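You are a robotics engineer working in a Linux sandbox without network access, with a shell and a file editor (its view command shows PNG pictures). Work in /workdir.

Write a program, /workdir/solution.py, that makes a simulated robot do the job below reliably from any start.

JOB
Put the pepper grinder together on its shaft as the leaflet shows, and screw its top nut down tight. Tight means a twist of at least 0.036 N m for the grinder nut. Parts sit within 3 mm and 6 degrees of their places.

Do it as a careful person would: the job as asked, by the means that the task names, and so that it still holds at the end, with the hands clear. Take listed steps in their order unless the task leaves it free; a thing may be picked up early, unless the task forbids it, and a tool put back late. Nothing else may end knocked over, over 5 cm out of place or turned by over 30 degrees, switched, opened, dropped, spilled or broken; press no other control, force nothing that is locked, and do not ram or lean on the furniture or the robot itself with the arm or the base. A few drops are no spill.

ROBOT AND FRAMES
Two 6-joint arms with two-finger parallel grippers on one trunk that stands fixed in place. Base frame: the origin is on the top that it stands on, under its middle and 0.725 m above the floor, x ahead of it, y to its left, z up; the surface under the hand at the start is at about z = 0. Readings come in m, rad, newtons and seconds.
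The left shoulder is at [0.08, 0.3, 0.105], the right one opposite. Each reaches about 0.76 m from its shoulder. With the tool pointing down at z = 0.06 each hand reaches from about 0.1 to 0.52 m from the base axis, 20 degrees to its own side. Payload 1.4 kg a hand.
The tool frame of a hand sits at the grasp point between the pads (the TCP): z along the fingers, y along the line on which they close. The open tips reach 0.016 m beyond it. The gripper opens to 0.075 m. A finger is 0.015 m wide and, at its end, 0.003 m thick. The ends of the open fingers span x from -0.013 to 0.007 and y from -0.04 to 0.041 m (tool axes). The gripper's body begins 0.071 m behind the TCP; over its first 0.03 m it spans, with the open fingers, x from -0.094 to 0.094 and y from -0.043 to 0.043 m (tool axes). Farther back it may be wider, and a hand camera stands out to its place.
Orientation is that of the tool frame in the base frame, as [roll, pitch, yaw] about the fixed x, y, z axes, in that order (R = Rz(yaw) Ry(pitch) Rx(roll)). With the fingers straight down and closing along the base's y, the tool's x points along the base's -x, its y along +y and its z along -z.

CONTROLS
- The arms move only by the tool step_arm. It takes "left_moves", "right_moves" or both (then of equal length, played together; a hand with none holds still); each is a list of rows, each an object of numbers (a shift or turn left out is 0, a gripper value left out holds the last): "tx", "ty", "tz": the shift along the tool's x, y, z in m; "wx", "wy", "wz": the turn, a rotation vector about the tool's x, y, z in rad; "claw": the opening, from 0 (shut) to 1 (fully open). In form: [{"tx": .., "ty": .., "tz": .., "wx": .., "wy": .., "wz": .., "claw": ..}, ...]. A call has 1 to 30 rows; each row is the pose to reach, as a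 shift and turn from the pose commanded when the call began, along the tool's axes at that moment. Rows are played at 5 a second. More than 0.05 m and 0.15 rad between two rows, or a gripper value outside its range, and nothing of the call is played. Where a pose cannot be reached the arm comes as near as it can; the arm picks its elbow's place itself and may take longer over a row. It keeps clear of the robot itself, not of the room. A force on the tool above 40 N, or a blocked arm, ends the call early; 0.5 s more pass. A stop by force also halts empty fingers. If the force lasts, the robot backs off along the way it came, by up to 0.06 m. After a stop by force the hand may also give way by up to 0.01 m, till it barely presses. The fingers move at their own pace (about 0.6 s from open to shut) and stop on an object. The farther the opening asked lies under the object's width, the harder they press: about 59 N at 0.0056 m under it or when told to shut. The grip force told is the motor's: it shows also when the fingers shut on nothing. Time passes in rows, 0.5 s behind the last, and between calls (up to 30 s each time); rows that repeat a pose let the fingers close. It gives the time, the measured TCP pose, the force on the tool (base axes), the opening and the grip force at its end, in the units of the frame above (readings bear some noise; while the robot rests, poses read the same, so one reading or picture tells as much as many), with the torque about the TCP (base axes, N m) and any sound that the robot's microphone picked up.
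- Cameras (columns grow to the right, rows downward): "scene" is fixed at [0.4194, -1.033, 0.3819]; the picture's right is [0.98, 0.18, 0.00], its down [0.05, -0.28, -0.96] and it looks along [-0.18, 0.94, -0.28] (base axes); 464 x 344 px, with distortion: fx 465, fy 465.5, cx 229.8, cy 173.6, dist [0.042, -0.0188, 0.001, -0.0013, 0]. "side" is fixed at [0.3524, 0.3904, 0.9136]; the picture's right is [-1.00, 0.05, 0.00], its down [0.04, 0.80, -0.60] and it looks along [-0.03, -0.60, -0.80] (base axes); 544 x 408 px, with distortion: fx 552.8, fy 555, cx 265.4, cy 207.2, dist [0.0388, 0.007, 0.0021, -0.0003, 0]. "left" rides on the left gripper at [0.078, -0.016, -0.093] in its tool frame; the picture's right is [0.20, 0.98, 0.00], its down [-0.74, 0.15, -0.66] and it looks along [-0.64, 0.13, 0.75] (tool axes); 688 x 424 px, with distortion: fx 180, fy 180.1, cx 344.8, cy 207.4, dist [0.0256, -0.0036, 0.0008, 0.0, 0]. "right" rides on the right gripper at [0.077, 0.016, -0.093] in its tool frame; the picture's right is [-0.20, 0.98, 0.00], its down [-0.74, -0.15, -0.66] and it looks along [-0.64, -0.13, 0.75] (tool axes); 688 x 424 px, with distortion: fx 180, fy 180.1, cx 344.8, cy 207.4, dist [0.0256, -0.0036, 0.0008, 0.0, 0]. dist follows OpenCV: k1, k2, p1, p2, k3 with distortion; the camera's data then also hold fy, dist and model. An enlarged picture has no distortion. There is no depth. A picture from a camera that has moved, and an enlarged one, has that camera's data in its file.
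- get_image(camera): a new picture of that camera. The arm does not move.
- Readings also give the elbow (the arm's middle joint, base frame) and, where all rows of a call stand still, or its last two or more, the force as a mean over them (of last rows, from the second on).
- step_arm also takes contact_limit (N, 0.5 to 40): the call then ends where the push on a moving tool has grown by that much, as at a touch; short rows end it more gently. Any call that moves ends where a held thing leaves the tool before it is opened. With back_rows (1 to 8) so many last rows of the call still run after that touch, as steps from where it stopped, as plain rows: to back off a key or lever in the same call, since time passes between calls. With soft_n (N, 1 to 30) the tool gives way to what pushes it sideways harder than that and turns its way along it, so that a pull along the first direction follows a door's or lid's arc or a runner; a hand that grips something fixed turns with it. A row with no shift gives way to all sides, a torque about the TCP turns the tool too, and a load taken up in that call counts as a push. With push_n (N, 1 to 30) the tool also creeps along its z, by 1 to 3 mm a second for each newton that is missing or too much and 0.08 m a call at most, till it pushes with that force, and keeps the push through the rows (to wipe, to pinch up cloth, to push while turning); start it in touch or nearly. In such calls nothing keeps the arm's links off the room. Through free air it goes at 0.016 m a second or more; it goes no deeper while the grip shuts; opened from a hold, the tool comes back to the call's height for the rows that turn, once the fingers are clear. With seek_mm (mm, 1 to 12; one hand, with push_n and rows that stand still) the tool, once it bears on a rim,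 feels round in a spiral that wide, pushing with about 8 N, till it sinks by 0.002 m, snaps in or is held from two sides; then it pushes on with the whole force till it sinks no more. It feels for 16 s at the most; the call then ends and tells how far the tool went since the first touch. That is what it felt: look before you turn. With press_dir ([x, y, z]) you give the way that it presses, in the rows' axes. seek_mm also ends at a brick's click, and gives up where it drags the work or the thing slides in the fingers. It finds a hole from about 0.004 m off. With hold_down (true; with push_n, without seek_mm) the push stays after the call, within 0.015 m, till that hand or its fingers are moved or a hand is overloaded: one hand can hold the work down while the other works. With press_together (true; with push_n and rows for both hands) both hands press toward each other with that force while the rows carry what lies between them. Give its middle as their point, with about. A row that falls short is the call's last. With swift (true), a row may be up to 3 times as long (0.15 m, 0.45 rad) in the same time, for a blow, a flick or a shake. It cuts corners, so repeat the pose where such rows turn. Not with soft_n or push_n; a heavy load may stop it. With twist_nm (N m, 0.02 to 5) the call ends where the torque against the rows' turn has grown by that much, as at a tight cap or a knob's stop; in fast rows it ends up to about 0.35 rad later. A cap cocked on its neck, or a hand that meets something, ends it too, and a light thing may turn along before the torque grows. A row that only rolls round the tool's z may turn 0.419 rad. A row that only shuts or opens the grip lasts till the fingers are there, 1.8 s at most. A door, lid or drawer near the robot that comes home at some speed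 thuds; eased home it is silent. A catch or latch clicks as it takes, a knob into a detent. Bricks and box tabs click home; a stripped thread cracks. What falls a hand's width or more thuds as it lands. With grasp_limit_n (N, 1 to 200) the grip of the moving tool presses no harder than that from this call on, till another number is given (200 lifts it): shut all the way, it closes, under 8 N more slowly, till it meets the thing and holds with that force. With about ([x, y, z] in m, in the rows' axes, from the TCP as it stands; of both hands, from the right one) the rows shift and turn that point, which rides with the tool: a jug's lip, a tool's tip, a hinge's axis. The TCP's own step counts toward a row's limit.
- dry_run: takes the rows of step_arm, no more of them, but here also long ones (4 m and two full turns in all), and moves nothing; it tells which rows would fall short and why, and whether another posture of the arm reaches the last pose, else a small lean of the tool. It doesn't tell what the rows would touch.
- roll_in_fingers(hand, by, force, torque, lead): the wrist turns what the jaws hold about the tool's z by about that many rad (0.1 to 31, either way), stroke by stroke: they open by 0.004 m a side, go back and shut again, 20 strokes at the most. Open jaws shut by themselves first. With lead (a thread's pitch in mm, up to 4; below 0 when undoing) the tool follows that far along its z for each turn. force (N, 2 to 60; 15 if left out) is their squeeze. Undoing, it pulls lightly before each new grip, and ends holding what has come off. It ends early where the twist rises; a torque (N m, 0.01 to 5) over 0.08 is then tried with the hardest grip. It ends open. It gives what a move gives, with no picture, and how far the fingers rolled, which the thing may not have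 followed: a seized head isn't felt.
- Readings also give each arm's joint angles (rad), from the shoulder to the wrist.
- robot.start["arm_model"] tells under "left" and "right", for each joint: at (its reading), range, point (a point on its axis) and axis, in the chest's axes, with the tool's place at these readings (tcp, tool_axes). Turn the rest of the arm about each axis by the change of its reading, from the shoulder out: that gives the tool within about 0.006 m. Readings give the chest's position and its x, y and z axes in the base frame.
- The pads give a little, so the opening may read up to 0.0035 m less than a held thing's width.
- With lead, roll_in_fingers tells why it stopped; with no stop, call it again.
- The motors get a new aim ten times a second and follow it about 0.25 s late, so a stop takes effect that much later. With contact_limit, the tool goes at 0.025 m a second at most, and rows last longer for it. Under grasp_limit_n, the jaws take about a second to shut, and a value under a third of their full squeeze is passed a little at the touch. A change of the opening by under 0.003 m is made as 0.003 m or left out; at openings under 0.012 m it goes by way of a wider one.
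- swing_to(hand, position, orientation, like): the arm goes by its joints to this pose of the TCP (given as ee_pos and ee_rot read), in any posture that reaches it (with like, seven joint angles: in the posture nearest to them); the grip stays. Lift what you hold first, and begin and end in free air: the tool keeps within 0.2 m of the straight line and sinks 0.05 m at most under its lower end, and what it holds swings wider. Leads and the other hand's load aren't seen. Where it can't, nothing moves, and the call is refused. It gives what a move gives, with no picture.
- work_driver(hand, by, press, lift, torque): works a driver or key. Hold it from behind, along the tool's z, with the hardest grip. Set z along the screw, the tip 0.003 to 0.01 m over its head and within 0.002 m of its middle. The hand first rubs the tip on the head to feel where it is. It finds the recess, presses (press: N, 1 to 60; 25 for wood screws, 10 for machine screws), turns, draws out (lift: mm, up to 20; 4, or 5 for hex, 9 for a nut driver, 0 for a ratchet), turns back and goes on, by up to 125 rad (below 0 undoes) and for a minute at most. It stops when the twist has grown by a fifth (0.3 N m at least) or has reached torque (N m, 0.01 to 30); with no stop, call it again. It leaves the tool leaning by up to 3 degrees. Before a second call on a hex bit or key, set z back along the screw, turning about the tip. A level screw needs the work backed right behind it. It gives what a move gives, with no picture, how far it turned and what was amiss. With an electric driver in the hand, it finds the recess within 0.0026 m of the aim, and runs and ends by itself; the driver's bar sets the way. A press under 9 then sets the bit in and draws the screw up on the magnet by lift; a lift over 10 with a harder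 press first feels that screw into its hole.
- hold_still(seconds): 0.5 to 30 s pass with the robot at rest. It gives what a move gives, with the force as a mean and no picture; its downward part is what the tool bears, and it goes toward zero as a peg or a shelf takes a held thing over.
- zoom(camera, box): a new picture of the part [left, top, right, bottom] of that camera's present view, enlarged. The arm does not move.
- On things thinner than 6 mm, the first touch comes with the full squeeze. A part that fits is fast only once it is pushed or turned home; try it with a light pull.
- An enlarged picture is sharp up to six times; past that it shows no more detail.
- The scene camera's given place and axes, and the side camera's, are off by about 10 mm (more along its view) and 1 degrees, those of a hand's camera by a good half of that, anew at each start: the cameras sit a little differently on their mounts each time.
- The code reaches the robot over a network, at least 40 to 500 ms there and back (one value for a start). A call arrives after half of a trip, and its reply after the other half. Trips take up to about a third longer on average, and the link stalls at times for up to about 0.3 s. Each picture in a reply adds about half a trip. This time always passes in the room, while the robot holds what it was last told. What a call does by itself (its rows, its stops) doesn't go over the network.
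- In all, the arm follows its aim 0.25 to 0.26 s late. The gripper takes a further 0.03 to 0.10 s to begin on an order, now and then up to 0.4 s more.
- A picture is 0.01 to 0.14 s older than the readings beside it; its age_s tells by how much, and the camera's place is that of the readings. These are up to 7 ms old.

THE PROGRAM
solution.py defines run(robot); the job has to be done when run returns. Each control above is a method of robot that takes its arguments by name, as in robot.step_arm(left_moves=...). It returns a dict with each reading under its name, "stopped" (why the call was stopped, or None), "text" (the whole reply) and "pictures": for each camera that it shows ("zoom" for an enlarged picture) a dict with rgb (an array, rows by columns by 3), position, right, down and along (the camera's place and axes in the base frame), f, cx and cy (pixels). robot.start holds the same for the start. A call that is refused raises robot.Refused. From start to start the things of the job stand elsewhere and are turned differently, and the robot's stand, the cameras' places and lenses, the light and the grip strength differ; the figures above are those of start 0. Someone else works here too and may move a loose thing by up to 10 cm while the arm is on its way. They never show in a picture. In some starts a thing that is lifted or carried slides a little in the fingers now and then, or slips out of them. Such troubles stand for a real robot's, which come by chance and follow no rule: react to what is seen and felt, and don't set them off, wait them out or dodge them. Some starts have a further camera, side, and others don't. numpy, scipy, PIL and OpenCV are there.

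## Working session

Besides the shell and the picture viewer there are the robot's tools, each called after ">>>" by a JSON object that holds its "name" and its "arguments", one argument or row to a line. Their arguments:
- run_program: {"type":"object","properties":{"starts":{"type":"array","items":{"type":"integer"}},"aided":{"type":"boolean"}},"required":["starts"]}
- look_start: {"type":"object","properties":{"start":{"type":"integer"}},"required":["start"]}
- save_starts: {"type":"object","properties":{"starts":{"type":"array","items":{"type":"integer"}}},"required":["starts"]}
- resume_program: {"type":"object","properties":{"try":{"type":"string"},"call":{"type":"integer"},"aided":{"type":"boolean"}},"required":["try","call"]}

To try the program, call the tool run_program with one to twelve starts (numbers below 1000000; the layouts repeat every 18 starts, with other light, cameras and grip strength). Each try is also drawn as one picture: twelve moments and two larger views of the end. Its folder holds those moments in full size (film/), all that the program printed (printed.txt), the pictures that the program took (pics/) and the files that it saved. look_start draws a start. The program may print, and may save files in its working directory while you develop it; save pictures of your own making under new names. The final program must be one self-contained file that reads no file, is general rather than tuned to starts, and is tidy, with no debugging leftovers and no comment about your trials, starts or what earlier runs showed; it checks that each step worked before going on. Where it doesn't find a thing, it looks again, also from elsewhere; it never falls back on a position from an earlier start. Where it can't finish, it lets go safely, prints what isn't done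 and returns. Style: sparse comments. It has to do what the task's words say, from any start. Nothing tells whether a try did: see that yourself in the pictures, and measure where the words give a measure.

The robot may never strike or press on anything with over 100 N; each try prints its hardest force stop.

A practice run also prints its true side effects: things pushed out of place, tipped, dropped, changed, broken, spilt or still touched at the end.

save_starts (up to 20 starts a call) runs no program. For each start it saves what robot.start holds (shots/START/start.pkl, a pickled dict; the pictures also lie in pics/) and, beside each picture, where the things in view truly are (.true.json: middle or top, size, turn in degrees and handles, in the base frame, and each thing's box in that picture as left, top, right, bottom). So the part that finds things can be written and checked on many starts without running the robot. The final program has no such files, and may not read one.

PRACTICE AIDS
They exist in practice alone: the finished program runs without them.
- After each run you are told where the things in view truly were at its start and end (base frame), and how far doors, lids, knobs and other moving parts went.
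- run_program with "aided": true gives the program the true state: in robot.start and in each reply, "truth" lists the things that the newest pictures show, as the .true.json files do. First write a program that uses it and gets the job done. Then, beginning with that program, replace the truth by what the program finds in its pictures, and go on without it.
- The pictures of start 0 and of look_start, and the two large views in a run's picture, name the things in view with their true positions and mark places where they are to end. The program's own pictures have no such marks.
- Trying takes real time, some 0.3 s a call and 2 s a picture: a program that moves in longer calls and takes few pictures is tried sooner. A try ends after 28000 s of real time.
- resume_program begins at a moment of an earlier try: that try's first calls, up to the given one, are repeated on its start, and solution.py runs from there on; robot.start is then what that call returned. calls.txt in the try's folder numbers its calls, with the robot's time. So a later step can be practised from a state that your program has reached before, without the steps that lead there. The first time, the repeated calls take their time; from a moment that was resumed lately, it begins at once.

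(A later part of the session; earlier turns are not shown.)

```bash
cd /workdir; for s in 11 5 4; do echo "--- $s"; grep -n -B7 -A7 -E "STOP|!! recover.*(not|no way)" runs/019_start$s/log.txt | cut -c1-420 | head -64; done
```

```text
--- 11
177- 583   probe off [-1.1  0.4  2.6] [ 0.7 -0.3  0.1] lift 14.0 F [3.5, 2.0, 15.4]
178- 585   watch [ 8.6  2.8 21.6] true [ 4.  2. 22.] tilt [22.1  7.1] 22 load [0.3, 0.42, 0.39, 0.42, 0.67] d[-4.7 -0.1  1.3] 24.0deg foot 0.67/11 0.79/31 d[-3.9 -0.9] cam[3.9 1.3 2.9]
179-   MOVED 587 grinding ring [0.323, -0.046, 0.035] [0.319, -0.049, 0.039] 9
180-   MOVED 587 grinder barrel [0.321, -0.047, 0.064] [0.316, -0.052, 0.067] 9
181-   MOVED 587 shaft guide [0.32, -0.048, 0.101] [0.311, -0.056, 0.103] 9
182-   MOVED 587 drive collar [0.319, -0.049, 0.117] [0.309, -0.057, 0.119] 9
183-   MOVED 587 grinder foot [0.321, -0.048, 0.081] [0.313, -0.054, 0.083] 9
184:   STOP 587 stopped in row 6 (right hand): the force on the tool passed its limit at 138 N (the readings are from after th
185- 587 !! recover <run_path>.Trouble: the arm was stopped width 49.2 shares [0.3, 0.42, 0.39, 0.42, 0.67] ['0.67/11', '0.79/31'] | truth [0.306, -0.06, 0.148] y36.0 t15
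186-       clock: 591.5 | right_ee_pos: [0.2881, -0.0612, 0.1386] | right_ee_rot: [0.045, 1.419, 0.403] | right_force: [1.2, 0.8, 5.9] | right_wrist_torque: [-0.27, 0.49, 0.07] | right_width: 0.0492 | right_finger_force: 29.7 | right_joint angles: [1.206, -0.031, 0.0, 2.974, -1.599, 2.409, -0.162] | right_elbow: [0.0639, -0.2889, 0.3691] | right hand out of reach, approached as far as the arm can: row 5 (row 5: joint
187-   MOVED 589 grinding cone [0.319, -0.05, 0.04] [0.323, -0.048, 0.036] 0
188-   MOVED 589 grinding ring [0.32, -0.049, 0.039] [0.324, -0.047, 0.035] 0
189-   MOVED 589 grinder barrel [0.316, -0.052, 0.067] [0.324, -0.047, 0.064] 0
190-   MOVED 589 shaft guide [0.311, -0.056, 0.103] [0.323, -0.048, 0.1] 0
191-   MOVED 589 drive collar [0.309, -0.057, 0.119] [0.323, -0.049, 0.116] 0
192-   MOVED 589 grinder foot [0.314, -0.054, 0.083] [0.323, -0.048, 0.08] 0
193- 591 == step head right  missing [] clock 597 real 1229 cpu 74
194- 592   look 0.00/0 [0. 0. 0. 0. 0. 0.]
195- 593    foot 0.00/0 0.00/0 d[0. 0.] cam[0. 0. 0.]
196: 593 !! recover <run_path>.Trouble: the foot is not where it was width 67.3 shares [] ['0.00/0', '0.00/0'] | truth [0.323, -0.049, 0.124] y41.0 t0
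197-       clock: 597.0 | right_ee_pos: [0.2662, -0.0694, 0.1371] | right_ee_rot: [0.171, 1.429, 0.536] | right_force: [3.9, 3.2, 1.5] | right_wrist_torque: [0.03, -0.07, 0.03] | right_width: 0.0673 | right_finger_force: 0.0 | right_joint angles: [1.3, -0.101, 0.0, 3.032, -1.593, 2.494, -0.162] | right_elbow: [0.0579, -0.3059, 0.368] | right hand out of reach, approached as far as the arm can: row 3 (row 3: joint 3, 
198- 594 == step head right  missing ['foot'] clock 599 real 1236 cpu 75
199- 597   look 0.79/161 [ 0.26  3.38 -5.97 -0.36  1.24  0.22]
200- 599   look 0.77/153 [-0.56 -0.34  1.71 -0.23  0.95  0.2 ]
201- 601   look 0.73/197 [-0.15  0.81 -1.7  -0.16  0.77 -0.16]
202- 605   look 0.78/167 [ 0.86 -0.04  1.24 -0.14  0.57 -0.2 ]
203- 606   found foot [317.11 -48.31  80.  ] tilt 0 err [-2.25  0.54 -0.  ] | truth [0.323, -0.048, 0.08] y-89.0 t0 share 0.51
--- 5
52- 192   grip right lean 38
53- 199   track barrel 0.76 moved [-1.7  1.  -0.1] err [-1.4  0.6 -0.7]
54- 201   track barrel 0.75 moved [ 2.2 -0.7  0. ] err [ 0.8 -0.1 -0.7]
55- 206   closed 51.1 32 N
56- 208    load [0.59, 0.62] d[ 0.1  0.2 -2.9] 0.1deg
57- 208 == step barrel right load missing [] clock 301 real 419 cpu 48
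58- 208   mount score 0.99 lean 38 slide 0
59:   STOP 209 stopped in row 3 (right hand): the held thing left the tool; the commanded pose is now the measured one
60- 209 !! recover <run_path>.Trouble: the arm was stopped on its way width 16.0 shares None None | truth [0.125, 0.151, 0.026] y159.0 t90
61-       clock: 303.8 | right_ee_pos: [0.3193, -0.0104, 0.1674] | right_ee_rot: [2.885, 0.717, 2.97] | right_force: [-0.8, -1.1, -1.1] | right_wrist_torque: [0.01, -0.02, 0.0] | right_width: 0.016 | right_finger_force: 0.1 | right_joint angles: [0.963, 0.012, 0.0, 1.761, 0.77, 2.059, 0.885] | right_elbow: [0.073, -0.2807, 0.369] | right joints allow a turn about the tool's z of: [1.047, -3.142] | stopped in row 3 (r
62- 213 == step barrel right  missing ['barrel'] clock 310 real 426 cpu 48
63- 219   look 0.00/0 [0. 0. 0. 0. 0. 0.]
64- 222   look 0.00/0 [0. 0. 0. 0. 0. 0.]
65- 223   nothing for barrel [ 85.83 175.57  26.8 ] truth at [ 97.64 157.76  26.  ]
66- 230   nothing for barrel [383.29 -23.12  38.8 ] truth at [ 97.64 157.76  26.  ]
67- 235   look 0.00/0 [0. 0. 0. 0. 0. 0.]
68- 236   found barrel [29.56 -2.99 47.33] tilt 151 err [ -68.08 -160.75   21.33] | truth [0.097, 0.159, 0.026] y145.0 t90 share 0.54
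69- 236 == step barrel right  missing [] clock 347 real 472 cpu 59
70- 242   look 0.81/167 [-1.22 -6.56 -3.79 -1.55 -0.68 -1.2 ]
71- 244   look 0.82/153 [-4.62  0.69 -1.87 -0.33  0.27  0.22]
72: 252 !! recover <run_path>.Trouble: there is no way to grip the barrel width 75.0 shares None None | truth [0.097, 0.159, 0.026] y145.0 t90
73-       clock: 384.4 | left_ee_pos: [0.3738, 0.3363, 0.3506] | left_ee_rot: [-3.134, 0.907, -3.03] | left_force: [2.5, -0.1, 4.7] | left_wrist_torque: [0.01, 0.08, 0.09] | left_width: 0.075 | left_finger_force: 0.2 | left_joint angles: [-0.12, -0.202, 0.0, 1.276, 1.161, 1.557, -0.005] | left_elbow: [0.027, 0.2959, 0.3638] | left joints allow a turn about the tool's z of: [2.094, -2.094]
74- 253 == step barrel left  missing ['barrel'] clock 386 real 502 cpu 60
75- 263   nothing for barrel [355.78 -50.76  38.8 ] truth at [ 97.64 157.76  26.  ]
76- 270   nothing for barrel [62.79 54.6  26.8 ] truth at [ 97.64 157.76  26.  ]
77- 277   nothing for barrel [355.64   8.63  38.8 ] truth at [ 97.64 157.76  26.  ]
78- 284   nothing for barrel [241.06  21.09  26.8 ] truth at [ 97.64 157.76  26.  ]
79- 302   nothing for barrel [430.02 -48.46  26.8 ] truth at [ 97.64 157.76  26.  ]
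--
82-   MOVED 321 utility room door lever [0.451, 0.514, 0.296] [0.443, 0.522, 0.296] None
83- 321   look 0.00/0 [0. 0. 0. 0. 0. 0.]
84- 322   nothing for barrel [444.1  271.89  26.8 ] truth at [ 97.64 157.76  26.  ]
85- 340   look 0.00/0 [0. 0. 0. 0. 0. 0.]
86- 346   nothing for barrel [357.9  -48.64  38.8 ] truth at [ 97.64 157.76  26.  ]
87- 354   found barrel [ 4.1  25.72 47.59] tilt 145 err [ -93.54 -132.04   21.59] | truth [0.097, 0.159, 0.026] y145.0 t90 share 0.42
88- 354 == step barrel left  missing [] clock 569 real 695 cpu 102
89: 356 !! recover <run_path>.Trouble: there is no way to grip the barrel width 68.4 shares None None | truth [0.097, 0.159, 0.026] y145.0 t90
90-       clock: 579.2 | right_ee_pos: [0.1988, -0.5305, 0.3673] | right_ee_rot: [3.134, 0.889, 2.109] | right_force: [-0.6, -0.3, -2.1] | right_wrist_torque: [-0.03, -0.01, -0.02] | right_width: 0.0684 | right_finger_force: 0.1 | right_joint angles: [-1.033, -0.272, 0.0, 1.208, 1.318, 1.564, 0.0] | right_elbow: [0.0341, -0.2559, 0.3589] | right joints allow a turn about the tool's z of: [2.094, -2.094]
91- 357 == step barrel right  missing ['barrel'] clock 581 real 701 cpu 102
92- 361   look 0.00/0 [0. 0. 0. 0. 0. 0.]
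93- 367   nothing for barrel [349.46 -69.87  38.8 ] truth at [ 97.64 157.76  26.  ]
94- 369   look 0.00/0 [0. 0. 0. 0. 0. 0.]
95- 372   look 0.00/0 [0. 0. 0. 0. 0. 0.]
96- 373   nothing for barrel [117.62 186.25  26.8 ] truth at [ 97.64 157.76  26.  ]
--- 4
56- 176   grip right lean 38
57- 183   track barrel 0.80 moved [-1.1  0.2  0.5] err [-1.2 -0.5 -0.2]
58- 185   track barrel 0.80 moved [ 1.  -0.8 -0.6] err [-0.2 -1.3 -0.8]
59- 187   closed 50.8 31 N
60- 189    load [0.09, 0.11, 0.11, 0.18, 0.38, 0.16, 0.11, 0.16] d[7.7 0.7 5.9] 5.5deg
61- 189 == step barrel right load missing [] clock 298 real 376 cpu 49
62- 189   mount score 0.89 lean 43 slide 0
63: 194 !! recover <run_path>.Trouble: the part is not to be seen between the fingers width 50.4 shares [0.29, 0.22, 0.21, 0.34, 0.33, 0.19, 0.2, 0.18] None | truth [0.373, -0.123, 0.193] y-170.0 t6
64-       clock: 304.0 | right_ee_pos: [0.3654, -0.1249, 0.225] | right_ee_rot: [3.074, 0.772, -2.67] | right_force: [-1.9, -1.1, -3.0] | right_wrist_torque: [0.01, -0.02, 0.03] | right_width: 0.0504 | right_finger_force: 29.6 | right_joint angles: [0.494, -0.183, 0.0, 1.742, 0.812, 1.518, 0.016] | right_elbow: [0.0352, -0.313, 0.3649] | right joints allow a turn about the tool's z of: [2.094, -2.094]
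65- 195 == step barrel right load missing [] clock 307 real 389 cpu 50
66- 195   mount score 0.89 lean 43 slide 0
67- 200   watch [ -1.5   1.2 137.8] true [  5.   1. 133.] tilt [-7.1 -2.2] 6 load [0.27, 0.24, 0.25, 0.35, 0.24, 0.22, 0.16, 0.19] d[8.  0.3 4.5] 6.9deg foot 0.72/186 0.53/17 d[-0.2 -0.3] cam[-0.2  0.5  0.7]
68- 208   watch [  4.6   1.  119. ] true [  5.   1. 119.] tilt [ 0.4 -1.2] 2 load [0.52, 0.25, 0.55, 0.54, 0.28, 0.23, 0.16, 0.15] d[-1.  -1.1  6.8] 1.4deg foot 0.67/352 0.80/42 d[ 0.2 -0.3] cam[-0.3  0.4 -0.4]
69- 213   watch [  0.   -0.7 124.1] true [  1.  -1. 124.] tilt [1.4 0.6] 2 load [0.71] d[-0.2  0.  -0.1] 1.7deg foot 0.67/352 0.80/43 d[0.2 0.4] cam[-0.2 -0.3 -0.5]
70- 216   probe off [ 0.8 -0.6 -0.6] [-0.  -0.2 -0.1] lift 117.0 F [3.2, 1.2, 1.4]
--
73- 234   watch [-0.2  0.2  1.9] true [0. 0. 2.] tilt [-0.  -0.1] 0 load [0.69] d[-0. -0. -0.] 0.2deg foot 0.77/479 0.77/338 d[-0.1 -0.2] cam[-0.1 -0.  -0.1]
74- 235   probe off [-0.3 -0.4  0.6] [-0.1  0.1 -0.2] lift 0.6 F [0.8, 0.9, 0.0]
75- 242 == step barrel right  missing [] clock 364 real 476 cpu 54
76- 244    foot 0.78/454 d[0.2 0.4] cam[-0.  -0.3  0.5]
77- 245   measure barrel above 0.6 beside 0.6 aslant 0.1 [0.75, 0.19] | truth [0.369, -0.127, 0.064] y179.0 t0 foot [0.368, -0.127, 0.08] y-45.0 t0
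78- 245 == step guide right  missing [] clock 364 real 480 cpu 54
79- 245   grip right lean 38
80: 250 !! recover <run_path>.Trouble: the guide is not where it was width 63.0 shares [0.0] None | truth [0.408, -0.251, 0.02] y-4.0 t0
81-       clock: 370.1 | right_ee_pos: [0.3279, -0.2925, 0.0811] | right_ee_rot: [3.112, 0.682, 2.852] | right_force: [-0.4, -0.1, 1.0] | right_wrist_torque: [0.03, 0.02, 0.04] | right_width: 0.063 | right_finger_force: 0.0 | right_joint angles: [0.115, -0.44, 0.0, 2.438, 0.492, 1.792, 0.318] | right_elbow: [-0.0319, -0.3109, 0.344] | right joints allow a turn about the tool's z of: [1.745, -2.618]
82- 251 == step guide right  missing ['guide'] clock 373 real 488 cpu 54
83- 263   found guide [ 414.38 -251.59   19.9 ] tilt 0 err [ 0.27  0.36 -0.1 ] | truth [0.408, -0.251, 0.02] y-4.0 t0 share 0.79
84- 263 == step guide right  missing [] clock 390 real 508 cpu 59
85- 263   grip right lean 38
86- 268   track guide 0.75 moved [-0.6  0.2  0.2] err [-0.3  0.6  0.1]
87- 270   track guide 0.75 moved [-0.4 -0.   0. ] err [-0.7  0.6  0.2]
```

```bash
cd /workdir && ls dev dev/src runs && wc -l dev/src/*
```

```text
Foot is LOOSE (rubber pad 2mm, disc top z=.026). Cone grasp+in-hand fit work (run 009). lean>45 hides the disc from the camera.
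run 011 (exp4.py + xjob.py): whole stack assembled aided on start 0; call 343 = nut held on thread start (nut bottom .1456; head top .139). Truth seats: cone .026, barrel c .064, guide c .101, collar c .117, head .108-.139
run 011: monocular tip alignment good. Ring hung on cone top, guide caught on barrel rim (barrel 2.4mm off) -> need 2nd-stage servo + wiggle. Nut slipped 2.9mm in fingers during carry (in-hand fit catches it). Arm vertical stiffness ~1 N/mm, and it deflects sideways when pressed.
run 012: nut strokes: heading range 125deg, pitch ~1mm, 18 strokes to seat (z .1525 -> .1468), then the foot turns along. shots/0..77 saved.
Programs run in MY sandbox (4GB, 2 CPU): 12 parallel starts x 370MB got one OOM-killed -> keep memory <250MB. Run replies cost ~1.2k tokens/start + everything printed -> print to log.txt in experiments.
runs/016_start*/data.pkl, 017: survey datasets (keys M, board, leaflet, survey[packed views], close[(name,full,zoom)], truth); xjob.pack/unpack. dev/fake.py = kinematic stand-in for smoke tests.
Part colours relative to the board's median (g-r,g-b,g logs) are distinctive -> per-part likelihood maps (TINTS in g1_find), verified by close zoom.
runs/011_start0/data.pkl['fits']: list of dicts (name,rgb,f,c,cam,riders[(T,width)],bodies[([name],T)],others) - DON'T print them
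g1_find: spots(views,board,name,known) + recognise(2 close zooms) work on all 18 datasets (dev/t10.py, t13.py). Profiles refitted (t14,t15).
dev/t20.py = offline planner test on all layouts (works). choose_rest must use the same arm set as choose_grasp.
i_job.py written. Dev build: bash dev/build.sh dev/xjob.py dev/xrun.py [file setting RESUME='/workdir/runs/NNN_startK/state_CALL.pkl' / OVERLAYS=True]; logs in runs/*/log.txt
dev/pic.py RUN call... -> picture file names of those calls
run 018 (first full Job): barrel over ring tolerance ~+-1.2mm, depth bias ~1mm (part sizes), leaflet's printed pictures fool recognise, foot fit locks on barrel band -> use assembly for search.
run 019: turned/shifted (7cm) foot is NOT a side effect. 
dev:
build.sh
calib1.py
calib2.py
dbg.py
ds.py
exp1.py
exp2.py
exp3.py
exp4.py
exp5.py
exp6.py
fake.py
geo.pkl
geo1.py
geo2.py
geo3.py
kin.py
m.png
m2.png
m3.png
m_barrel.png
m_collar.png
m_guide.png
m_head.png
m_nut.png
m_ring.png
mem.py
mont.py
old_g1_find.py
ov_left_0.png
ov_left_1.png
ov_right_0.png
ov_right_1.png
ov_scene_0.png
ov_scene_1.png
ov_side_0.png
ov_side_1.png
overview.py
pic.py
prof.py
rec_barrel.pkl
rec_collar.pkl
rec_guide.pkl
rec_head.pkl
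rec_nut.pkl
rec_ring.pkl
sets.pkl
sol.py
src
sub.py
t1.py
t10.py
t11.py
t12.py
t13.py
t13b.py
t14.py
t15.py
t16.py
t17.py
t2.py
t20.py
t3.py
t4.py
t5.py
t6.py
t7.py
t8.py
t9.py
t9b.py
ws.py
xjob.py
xlib.py
xrun.py

dev/src:
a_base.py
b_shapes.py
c_parts.py
d_vision.py
e_arm.py
f_space.py
g0_board.py
g1_find.py
g_scene.py
h_plan.py
i_job.py

runs:
002_start9
003_start13
004_start0
005_start0
006_start0
006_start18
006_start36
007_start0
008_start0
009_start0
010_start0
011_start0
012_start0
016_start0
016_start10
016_start19
016_start2
016_start21
016_start23
016_start25
016_start27
016_start29
016_start4
016_start6
016_start8
017_start12
017_start14
017_start16
017_start31
017_start33
017_start35
017_start43
017_start49
018_start0
018_start1
019_start0
019_start10
019_start11
019_start2
019_start4
019_start5
  103 dev/src/a_base.py
  154 dev/src/b_shapes.py
   61 dev/src/c_parts.py
  233 dev/src/d_vision.py
  226 dev/src/e_arm.py
   88 dev/src/f_space.py
   61 dev/src/g0_board.py
  113 dev/src/g1_find.py
  342 dev/src/g_scene.py
  164 dev/src/h_plan.py
  349 dev/src/i_job.py
 1894 total
```

```bash
cd /workdir/dev/src && cat a_base.py b_shapes.py c_parts.py
```

```text
"""Assembles the pepper grinder on its shaft and screws the nut tight.

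The hand cameras find the board, calibrate the soft arms on its edges and locate each part by
fitting its outline. Lengths are in metres; poses are 4x4 matrices in the board-anchored base frame.
"""
import copy
from functools import cached_property

import cv2
import numpy as np
from scipy import ndimage
from scipy.sparse import csgraph
from scipy.spatial import ConvexHull
from scipy.spatial.transform import Rotation

MM = 1e-3
DEG = np.pi / 180
UP = np.array([0.0, 0.0, 1.0])


class Trouble(Exception):
    """A step that did not work out."""


def unit(v):
    v = np.asarray(v, float)
    return v / (np.linalg.norm(v, axis=-1, keepdims=True) + 1e-12)


def rot(v):
    return Rotation.from_rotvec(v).as_matrix()


def rotvec(R):
    return Rotation.from_matrix(R).as_rotvec()


def about(axis, angles):
    """Rotations about the x, y or z axis (0, 1, 2)."""
    i, j = (axis + 1) % 3, (axis + 2) % 3
    R = np.zeros(np.shape(angles) + (3, 3))
    R[..., axis, axis] = 1
    R[..., i, i] = R[..., j, j] = np.cos(angles)
    R[..., j, i] = np.sin(angles)
    R[..., i, j] = -R[..., j, i]
    return R


def pose(R=np.eye(3), p=(0, 0, 0)):
    T = np.zeros(np.broadcast_shapes(np.shape(R)[:-2], np.shape(p)[:-1]) + (4, 4))
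    T[..., :3, :3], T[..., :3, 3], T[..., 3, 3] = R, p, 1
    return T


def inv(T):
    R = np.swapaxes(T[..., :3, :3], -1, -2)
    return pose(R, -(R @ T[..., :3, 3:])[..., 0])


def apply(T, points):
    points = np.asarray(points, float)
    if T.ndim > 2 and points.ndim > 1:
        return points @ np.swapaxes(T[..., :3, :3], -1, -2) + T[..., None, :3, 3]
    return points @ np.swapaxes(T[..., :3, :3], -1, -2) + T[..., :3, 3]


def nudged(T, d):
    """T shifted by d[:3] and turned by d[3:] about its own origin, both in world axes."""
    return pose(rot(d[3:]) @ T[:3, :3], T[:3, 3] + d[:3])


def offset(T, origin):
    """The d for which nudged(origin, d) is T."""
    return np.r_[T[:3, 3] - origin[:3, 3], rotvec(T[:3, :3] @ origin[:3, :3].T)]


def shifted(T, d):
    return pose(T[..., :3, :3], T[..., :3, 3] + d)


def turn_between(a, b):
    """The shortest rotation that takes direction a to direction b."""
    axis = np.cross(a, b)
    if np.linalg.norm(axis) < 1e-9:
        axis = np.cross(a, [0.6, 0.8, 0.0])
    return rot(unit(axis) * angle(a, b))


def angle(a, b):
    return float(np.arccos(np.clip(unit(a) @ unit(b), -1, 1)))


def heading(a):
    return np.array([np.cos(a), np.sin(a), 0.0])


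def level_frame(axis):
    """The frame with this z axis and a level y axis."""
    return about(2, np.arctan2(axis[1], axis[0])) @ about(1, angle(axis, UP))


def spread(*sigmas):
    return np.diag(np.square(np.hstack(sigmas).astype(float)))


class Lathe:
    """A body of revolution about z. The profile (r, z in mm) runs outward from the bottom."""

    def __init__(self, profile, bands=()):
        self.profile = np.array(profile, float) * MM
        self.radius, self.height = self.profile.max(0)
        self.profile[:, 1] -= self.height / 2
        self.bound = np.hypot(self.radius, self.height / 2)
        self.step = np.roll(self.profile, -1, 0) - self.profile
        self.normal = unit(self.step[:, ::-1] * [1, -1])
        before = np.roll(self.normal, 1, 0)
        self.bend = np.arctan2(before[:, 0] * self.normal[:, 1] - before[:, 1] * self.normal[:, 0],
                               (before * self.normal).sum(1))
        self.crease = np.abs(self.bend) > 32 * DEG
        self.crease[list(bands)] = True
        self.cell = 0.1 * MM
        self.corner = np.array([0, -self.height / 2 - MM])
        solid = np.zeros((int(self.height / self.cell) + 21, int(self.radius / self.cell) + 11), np.uint8)
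        cv2.fillPoly(solid, [np.round((self.profile - self.corner) / self.cell).astype(np.int32)], 1)
        self.solid = cv2.erode(solid, np.ones((5, 5), np.uint8)) > 0

    def contains(self, points):
        r = np.hypot(points[..., 0], points[..., 1]) / self.cell
        z = (points[..., 2] - self.corner[1]) / self.cell
        rows, columns = self.solid.shape
        return self.solid[np.clip(z + 0.5, 0, rows - 1).astype(int), np.clip(r + 0.5, 0, columns - 1).astype(int)]

    def distance(self, points):
        out = np.hypot(points[..., 0], points[..., 1]) - self.radius
        over = np.abs(points[..., 2]) - self.height / 2
        return np.hypot(np.maximum(out, 0), np.maximum(over, 0)) + np.minimum(np.maximum(out, over), 0)

    def hides(self, points, eye):
        ray = unit(eye - points)
        a = (ray[:, :2] ** 2).sum(1) + 1e-12
        b = (ray[:, :2] * points[:, :2]).sum(1) / a
        reach = b * b - ((points[:, :2] ** 2).sum(1) - self.radius ** 2) / a
        root = np.sqrt(np.maximum(reach, 0))
        ends = (np.array([-0.5, 0.5]) * self.height - points[:, 2:]) / (ray[:, 2:] + 1e-12)
        near = np.maximum(np.maximum(-b - root, ends.min(1)), 0)
        far = np.minimum(np.minimum(root - b, ends.max(1)), np.linalg.norm(eye - points, axis=1))
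        t = near[:, None] + (far - near)[:, None] * np.linspace(0.01, 0.99, 40)
        return (far > near) & self.contains(points[:, None] + t[..., None] * ray[:, None]).any(1)

    def edges(self, eye, gap):
        """Points, tangents and outward normals (zero on creases) of the edges seen from eye."""
        rho, facing = np.hypot(eye[0], eye[1]) + 1e-9, np.arctan2(eye[1], eye[0])
        (r, z), (nr, nz) = self.profile.T, self.normal.T
        limb = (nr * r + nz * (z - eye[2])) / (rho * np.where(np.abs(nr) < 1e-9, 1e-9, nr))
        counts = np.where(r > 0, np.maximum(np.round(2 * np.pi * r / gap), 8), 0).astype(int)
        i = np.repeat(np.arange(len(r)), counts)
        a = np.hstack([(np.arange(n) + 0.5) * 2 * np.pi / max(n, 1) for n in counts])
        front = [nr[k] * (rho * np.cos(a) - r[k]) + nz[k] * (eye[2] - z[k]) > 0 for k in (i - 1, i)]
        rim = (front[0] != front[1]) & (self.bend[i] > 0)
        keep = rim | (front[0] & front[1] & self.crease[i])
        i, a, rim = i[keep], a[keep], rim[keep]
        sides = np.flatnonzero((nr > 0.05) & (np.abs(limb) < 1) & (r + self.step[:, 0] / 2 > 0))
        counts = np.round(np.linalg.norm(self.step[sides], axis=1) / gap).astype(int)
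        j = np.tile(np.repeat(sides, counts), 2)
        along = np.tile(np.hstack([(np.arange(n) + 0.5) / max(n, 1) for n in counts] + [[]]), 2)
        b = np.arccos(limb[j]) * np.repeat([1, -1], len(j) // 2)

        def spun(rz, turn):
            return np.c_[rz[:, :1] * np.c_[np.cos(turn + facing), np.sin(turn + facing)], rz[:, 1]]

        points = np.r_[spun(self.profile[i], a), spun(self.profile[j] + along[:, None] * self.step[j], b)]
        tangents = np.r_[spun(np.tile([1.0, 0], (len(i), 1)), a + np.pi / 2), spun(unit(self.step[j]), b)]
        outward = np.r_[spun((self.normal[i] + self.normal[i - 1]) * rim[:, None], a), spun(self.normal[j], b)]
        seen = ~self.hides(points, eye)
        return points[seen], tangents[seen], outward[seen]


class Hull:
    """A convex body, given by its corners."""

    def __init__(self, corners):
        self.corners = np.array(corners, float)
        hull = ConvexHull(self.corners)
        self.planes = np.unique(hull.equations.round(7), axis=0)
        lines = [(np.delete(hull.simplices[f], k), f, g) for f, row in enumerate(hull.neighbors)
                 for k, g in enumerate(row) if f < g and hull.equations[f, :3] @ hull.equations[g, :3] < 0.9999]
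        self.ends = self.corners[[line[0] for line in lines]]
        self.faces = hull.equations[[line[1:] for line in lines]]

    def distance(self, points):
        return (points @ self.planes[:, :3].T + self.planes[:, 3]).max(-1)

    def hides(self, points, eye):
        a = points @ self.planes[:, :3].T + self.planes[:, 3] + 0.2 * MM
        b = eye @ self.planes[:, :3].T + self.planes[:, 3] + 0.2 * MM
        t = a / np.where(np.abs(a - b) < 1e-12, 1e-12, a - b)
        enter, leave = np.where(a > 0, t, 0).max(-1), np.where(b > 0, t, 1).min(-1)
        return (enter < leave) & ~((a > 0) & (b > 0)).any(-1)

    def edges(self, eye, gap):
        front = self.faces[..., :3] @ eye + self.faces[..., 3] > 0
        rim = np.flatnonzero(front[:, 0] != front[:, 1])
        span = self.ends[:, 1] - self.ends[:, 0]
        counts = np.round(np.linalg.norm(span[rim], axis=1) / gap).astype(int)
        i = np.repeat(rim, counts)
        along = np.hstack([(np.arange(n) + 0.5) / max(n, 1) for n in counts] + [[]])
        return self.ends[i, 0] + along[:, None] * span[i], unit(span[i]), self.faces[i, :, :3].sum(1)


class Placed:
    """A shape at the pose T."""

    def __init__(self, shape, T):
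        self.shape, self.T, self.back = shape, T, inv(T)

    def hides(self, points, eye):
        return self.shape.hides(apply(self.back, points), apply(self.back, eye))

    def edges(self, eye, gap):
        points, tangents, outward = self.shape.edges(apply(self.back, eye), gap)
        return apply(self.T, points), tangents @ self.back[:3, :3], outward @ self.back[:3, :3]


class Union:
    """Several shapes in one frame; only the first `drawn` of them have edges."""

    def __init__(self, pieces, drawn=None):
        self.pieces, self.drawn = pieces, drawn

    def distance(self, points):
        return np.min([piece.distance(points) for piece in self.pieces], 0)

    def hides(self, points, eye):
        return np.any([piece.hides(points, eye) for piece in self.pieces], 0)

    def edges(self, eye, gap):
        found = [np.vstack(x) for x in zip(*(p.edges(eye, gap) for p in self.pieces[:self.drawn]))]
        seen = ~self.hides(found[0], eye)
        return [x[seen] for x in found]


class Balls:
    def __init__(self, centres, radii):
        self.centres, self.radii = centres, radii

    def distance(self, points):
        squares = (points ** 2).sum(-1)[..., None] + (self.centres ** 2).sum(1) - 2 * points @ self.centres.T
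        return (np.sqrt(np.maximum(squares, 0)) - self.radii).min(-1)

    def hides(self, points, eye):
        ray, to = (eye - points)[..., None, :], self.centres - points[..., None, :]
        t = np.clip((to * ray).sum(-1) / (ray * ray).sum(-1), 0, 1)
        return (np.linalg.norm(to - t[..., None] * ray, axis=-1) < self.radii).any(-1)


def box(xs, ys, zs):
    return [(x, y, z) for x in xs for y in ys for z in zs]


SHAPES = {
    "cone": Lathe([(3.54, 0), (12, 0), (12, 8), (9, 18.9), (3.54, 18.9)]),
    "ring": Lathe([(13.65, 0), (17.4, 0), (18.6, 1.2), (18.6, 15.65), (17.4, 16.85), (13.65, 16.85), (12.5, 15.7), (12.5, 1.15)]),
    "barrel": Lathe([(20, 0), (25.4, 0), (26.8, 4.6), (26.75, 12), (25.7, 22), (24.8, 38), (24.8, 52), (25.5, 64),
                     (25.95, 73.6), (24.85, 74.7), (20, 74.7)], bands=(2, 3)),
    "guide": Lathe([(3.4, 0), (17.7, 0), (18.8, 1.1), (18.8, 9.3), (24, 9.3), (24, 15.2), (23.4, 15.8), (3.4, 15.8)]),
    "collar": Lathe([(4.0, 0), (7.2, 0), (7.72, 0.52), (7.72, 15.28), (7.2, 15.8), (4.0, 15.8), (3.35, 15.15), (3.35, 0.65)]),
    "head": Lathe([(8.5, 0), (19.8, 0), (22.3, 1.25), (23.85, 3.1), (25, 5.6), (25.9, 8.7), (26.15, 12.2), (25.8, 15.6),
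                   (25.1, 19), (23.5, 22.2), (21.4, 25), (18.9, 27.4), (15, 29.4), (11, 30.6), (3.25, 31.2),
                   (3.25, 16), (8.5, 16)]),
    "nut": Lathe([(3.2, 0), (8.85, 0), (8.85, 10.3), (8.85, 13.45), (5.95, 16.45), (0, 16.45), (0, 12), (3.2, 12)], bands=(2,)),
    "foot": Lathe([(0, 0), (28, 0), (28, 2), (29, 2), (29, 13), (28, 14), (2.95, 14), (2.95, 134.5), (1.4, 136), (0, 136)]),
}

ORDER = ("cone", "ring", "barrel", "guide", "collar", "head", "nut")
DISC = Lathe([(0, 0), (29, 0), (29, 14), (0, 14)])
SHAFT = Lathe([(0, 0), (3, 0), (3, 136), (0, 136)])
# How high above the foot's underside each part's underside sits, and where along the part it is held.
SEAT = dict(cone=0.014, ring=0.014, barrel=0.014, guide=0.0796, collar=0.0954, head=0.0954, nut=0.1265)
HELD_AT = dict(cone=0.0078, ring=0.0084, barrel=0.032, guide=0.0135, collar=0.008, head=0.011, nut=0.0082)

BOARD_TOP = 0.012
BOARD_HALF = np.array([0.22, 0.15])
BOARD = Hull(box((-0.22, 0.22), (-0.15, 0.15), (0.0015, 0.0105))
             + box((-0.2185, 0.2185), (-0.1485, 0.1485), (0, BOARD_TOP)))
SHEET = Hull(box((-0.21, 0.21), (0,), (0,)) + box((-0.21, 0.21), (0.146,), (0.265,))
             + box((-0.21, 0.21), (0.148,), (0.264,)) + box((-0.21, 0.21), (0.002,), (0,)))
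LEAFLET = Hull(box((-0.21, 0.21), (0, 0.193), (0,)) + box((-0.21, 0.21), (0.144, 0.15), (0.265,)))

# A finger's cross-sections in the tool frame, in mm: z, its back edge's x, its thickness.
FINGER = np.array([(16, -5, 3), (-10, -28, 7), (-29, -52, 14), (-40, -93, 18), (-48, -93, 21), (-70, -93, 21)]) * MM
FINGER_FRONT = 6.5 * MM
OPENING = 0.075
PINCH = np.array([0.002, 0, 0.0125])
PALM = Hull(box((-0.094, 0.008), (-0.043, 0.043), (-0.062, -0.2)))


def gripper_shape(width, grow=0.0):
    pieces = [Hull([corner for z, back, thick in FINGER[k:k + 2]
                    for corner in box((back - grow, FINGER_FRONT + grow),
                                      side * (width / 2 + np.array([-grow / 3, thick + grow])), (z + grow,))])
              for k in range(len(FINGER) - 1) for side in (-1, 1)]
    return Union(pieces + [PALM], drawn=2)


def finger_balls():
    """Balls (x, distance from the inner face, z, radius) that fill a finger."""
    balls = []
    for z in np.array([14.5, 11, 7, 2, -4, -11, -19, -28, -38, -50, -62]) * MM:
        back, thick = (np.interp(-z, -FINGER[:, 0], FINGER[:, k]) for k in (1, 2))
        r = thick / 2
        count = int(np.ceil((FINGER_FRONT - back - 2 * r) / max(2.2 * r, 0.007))) + 1
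        balls += [(x, r, z, r) for x in np.linspace(back + r, FINGER_FRONT - r, count)]
    return np.array(balls)


FINGER_BALLS = finger_balls()
PALM_BALLS = np.array([(*p, 0.016) for p in box(np.linspace(-0.079, -0.008, 5), np.linspace(-0.028, 0.028, 4), (-0.08,))]
                      + [(-0.044, 0, z, 0.032) for z in (-0.11, -0.135, -0.165)] + [(-0.082, 0, -0.1, 0.018)])
```

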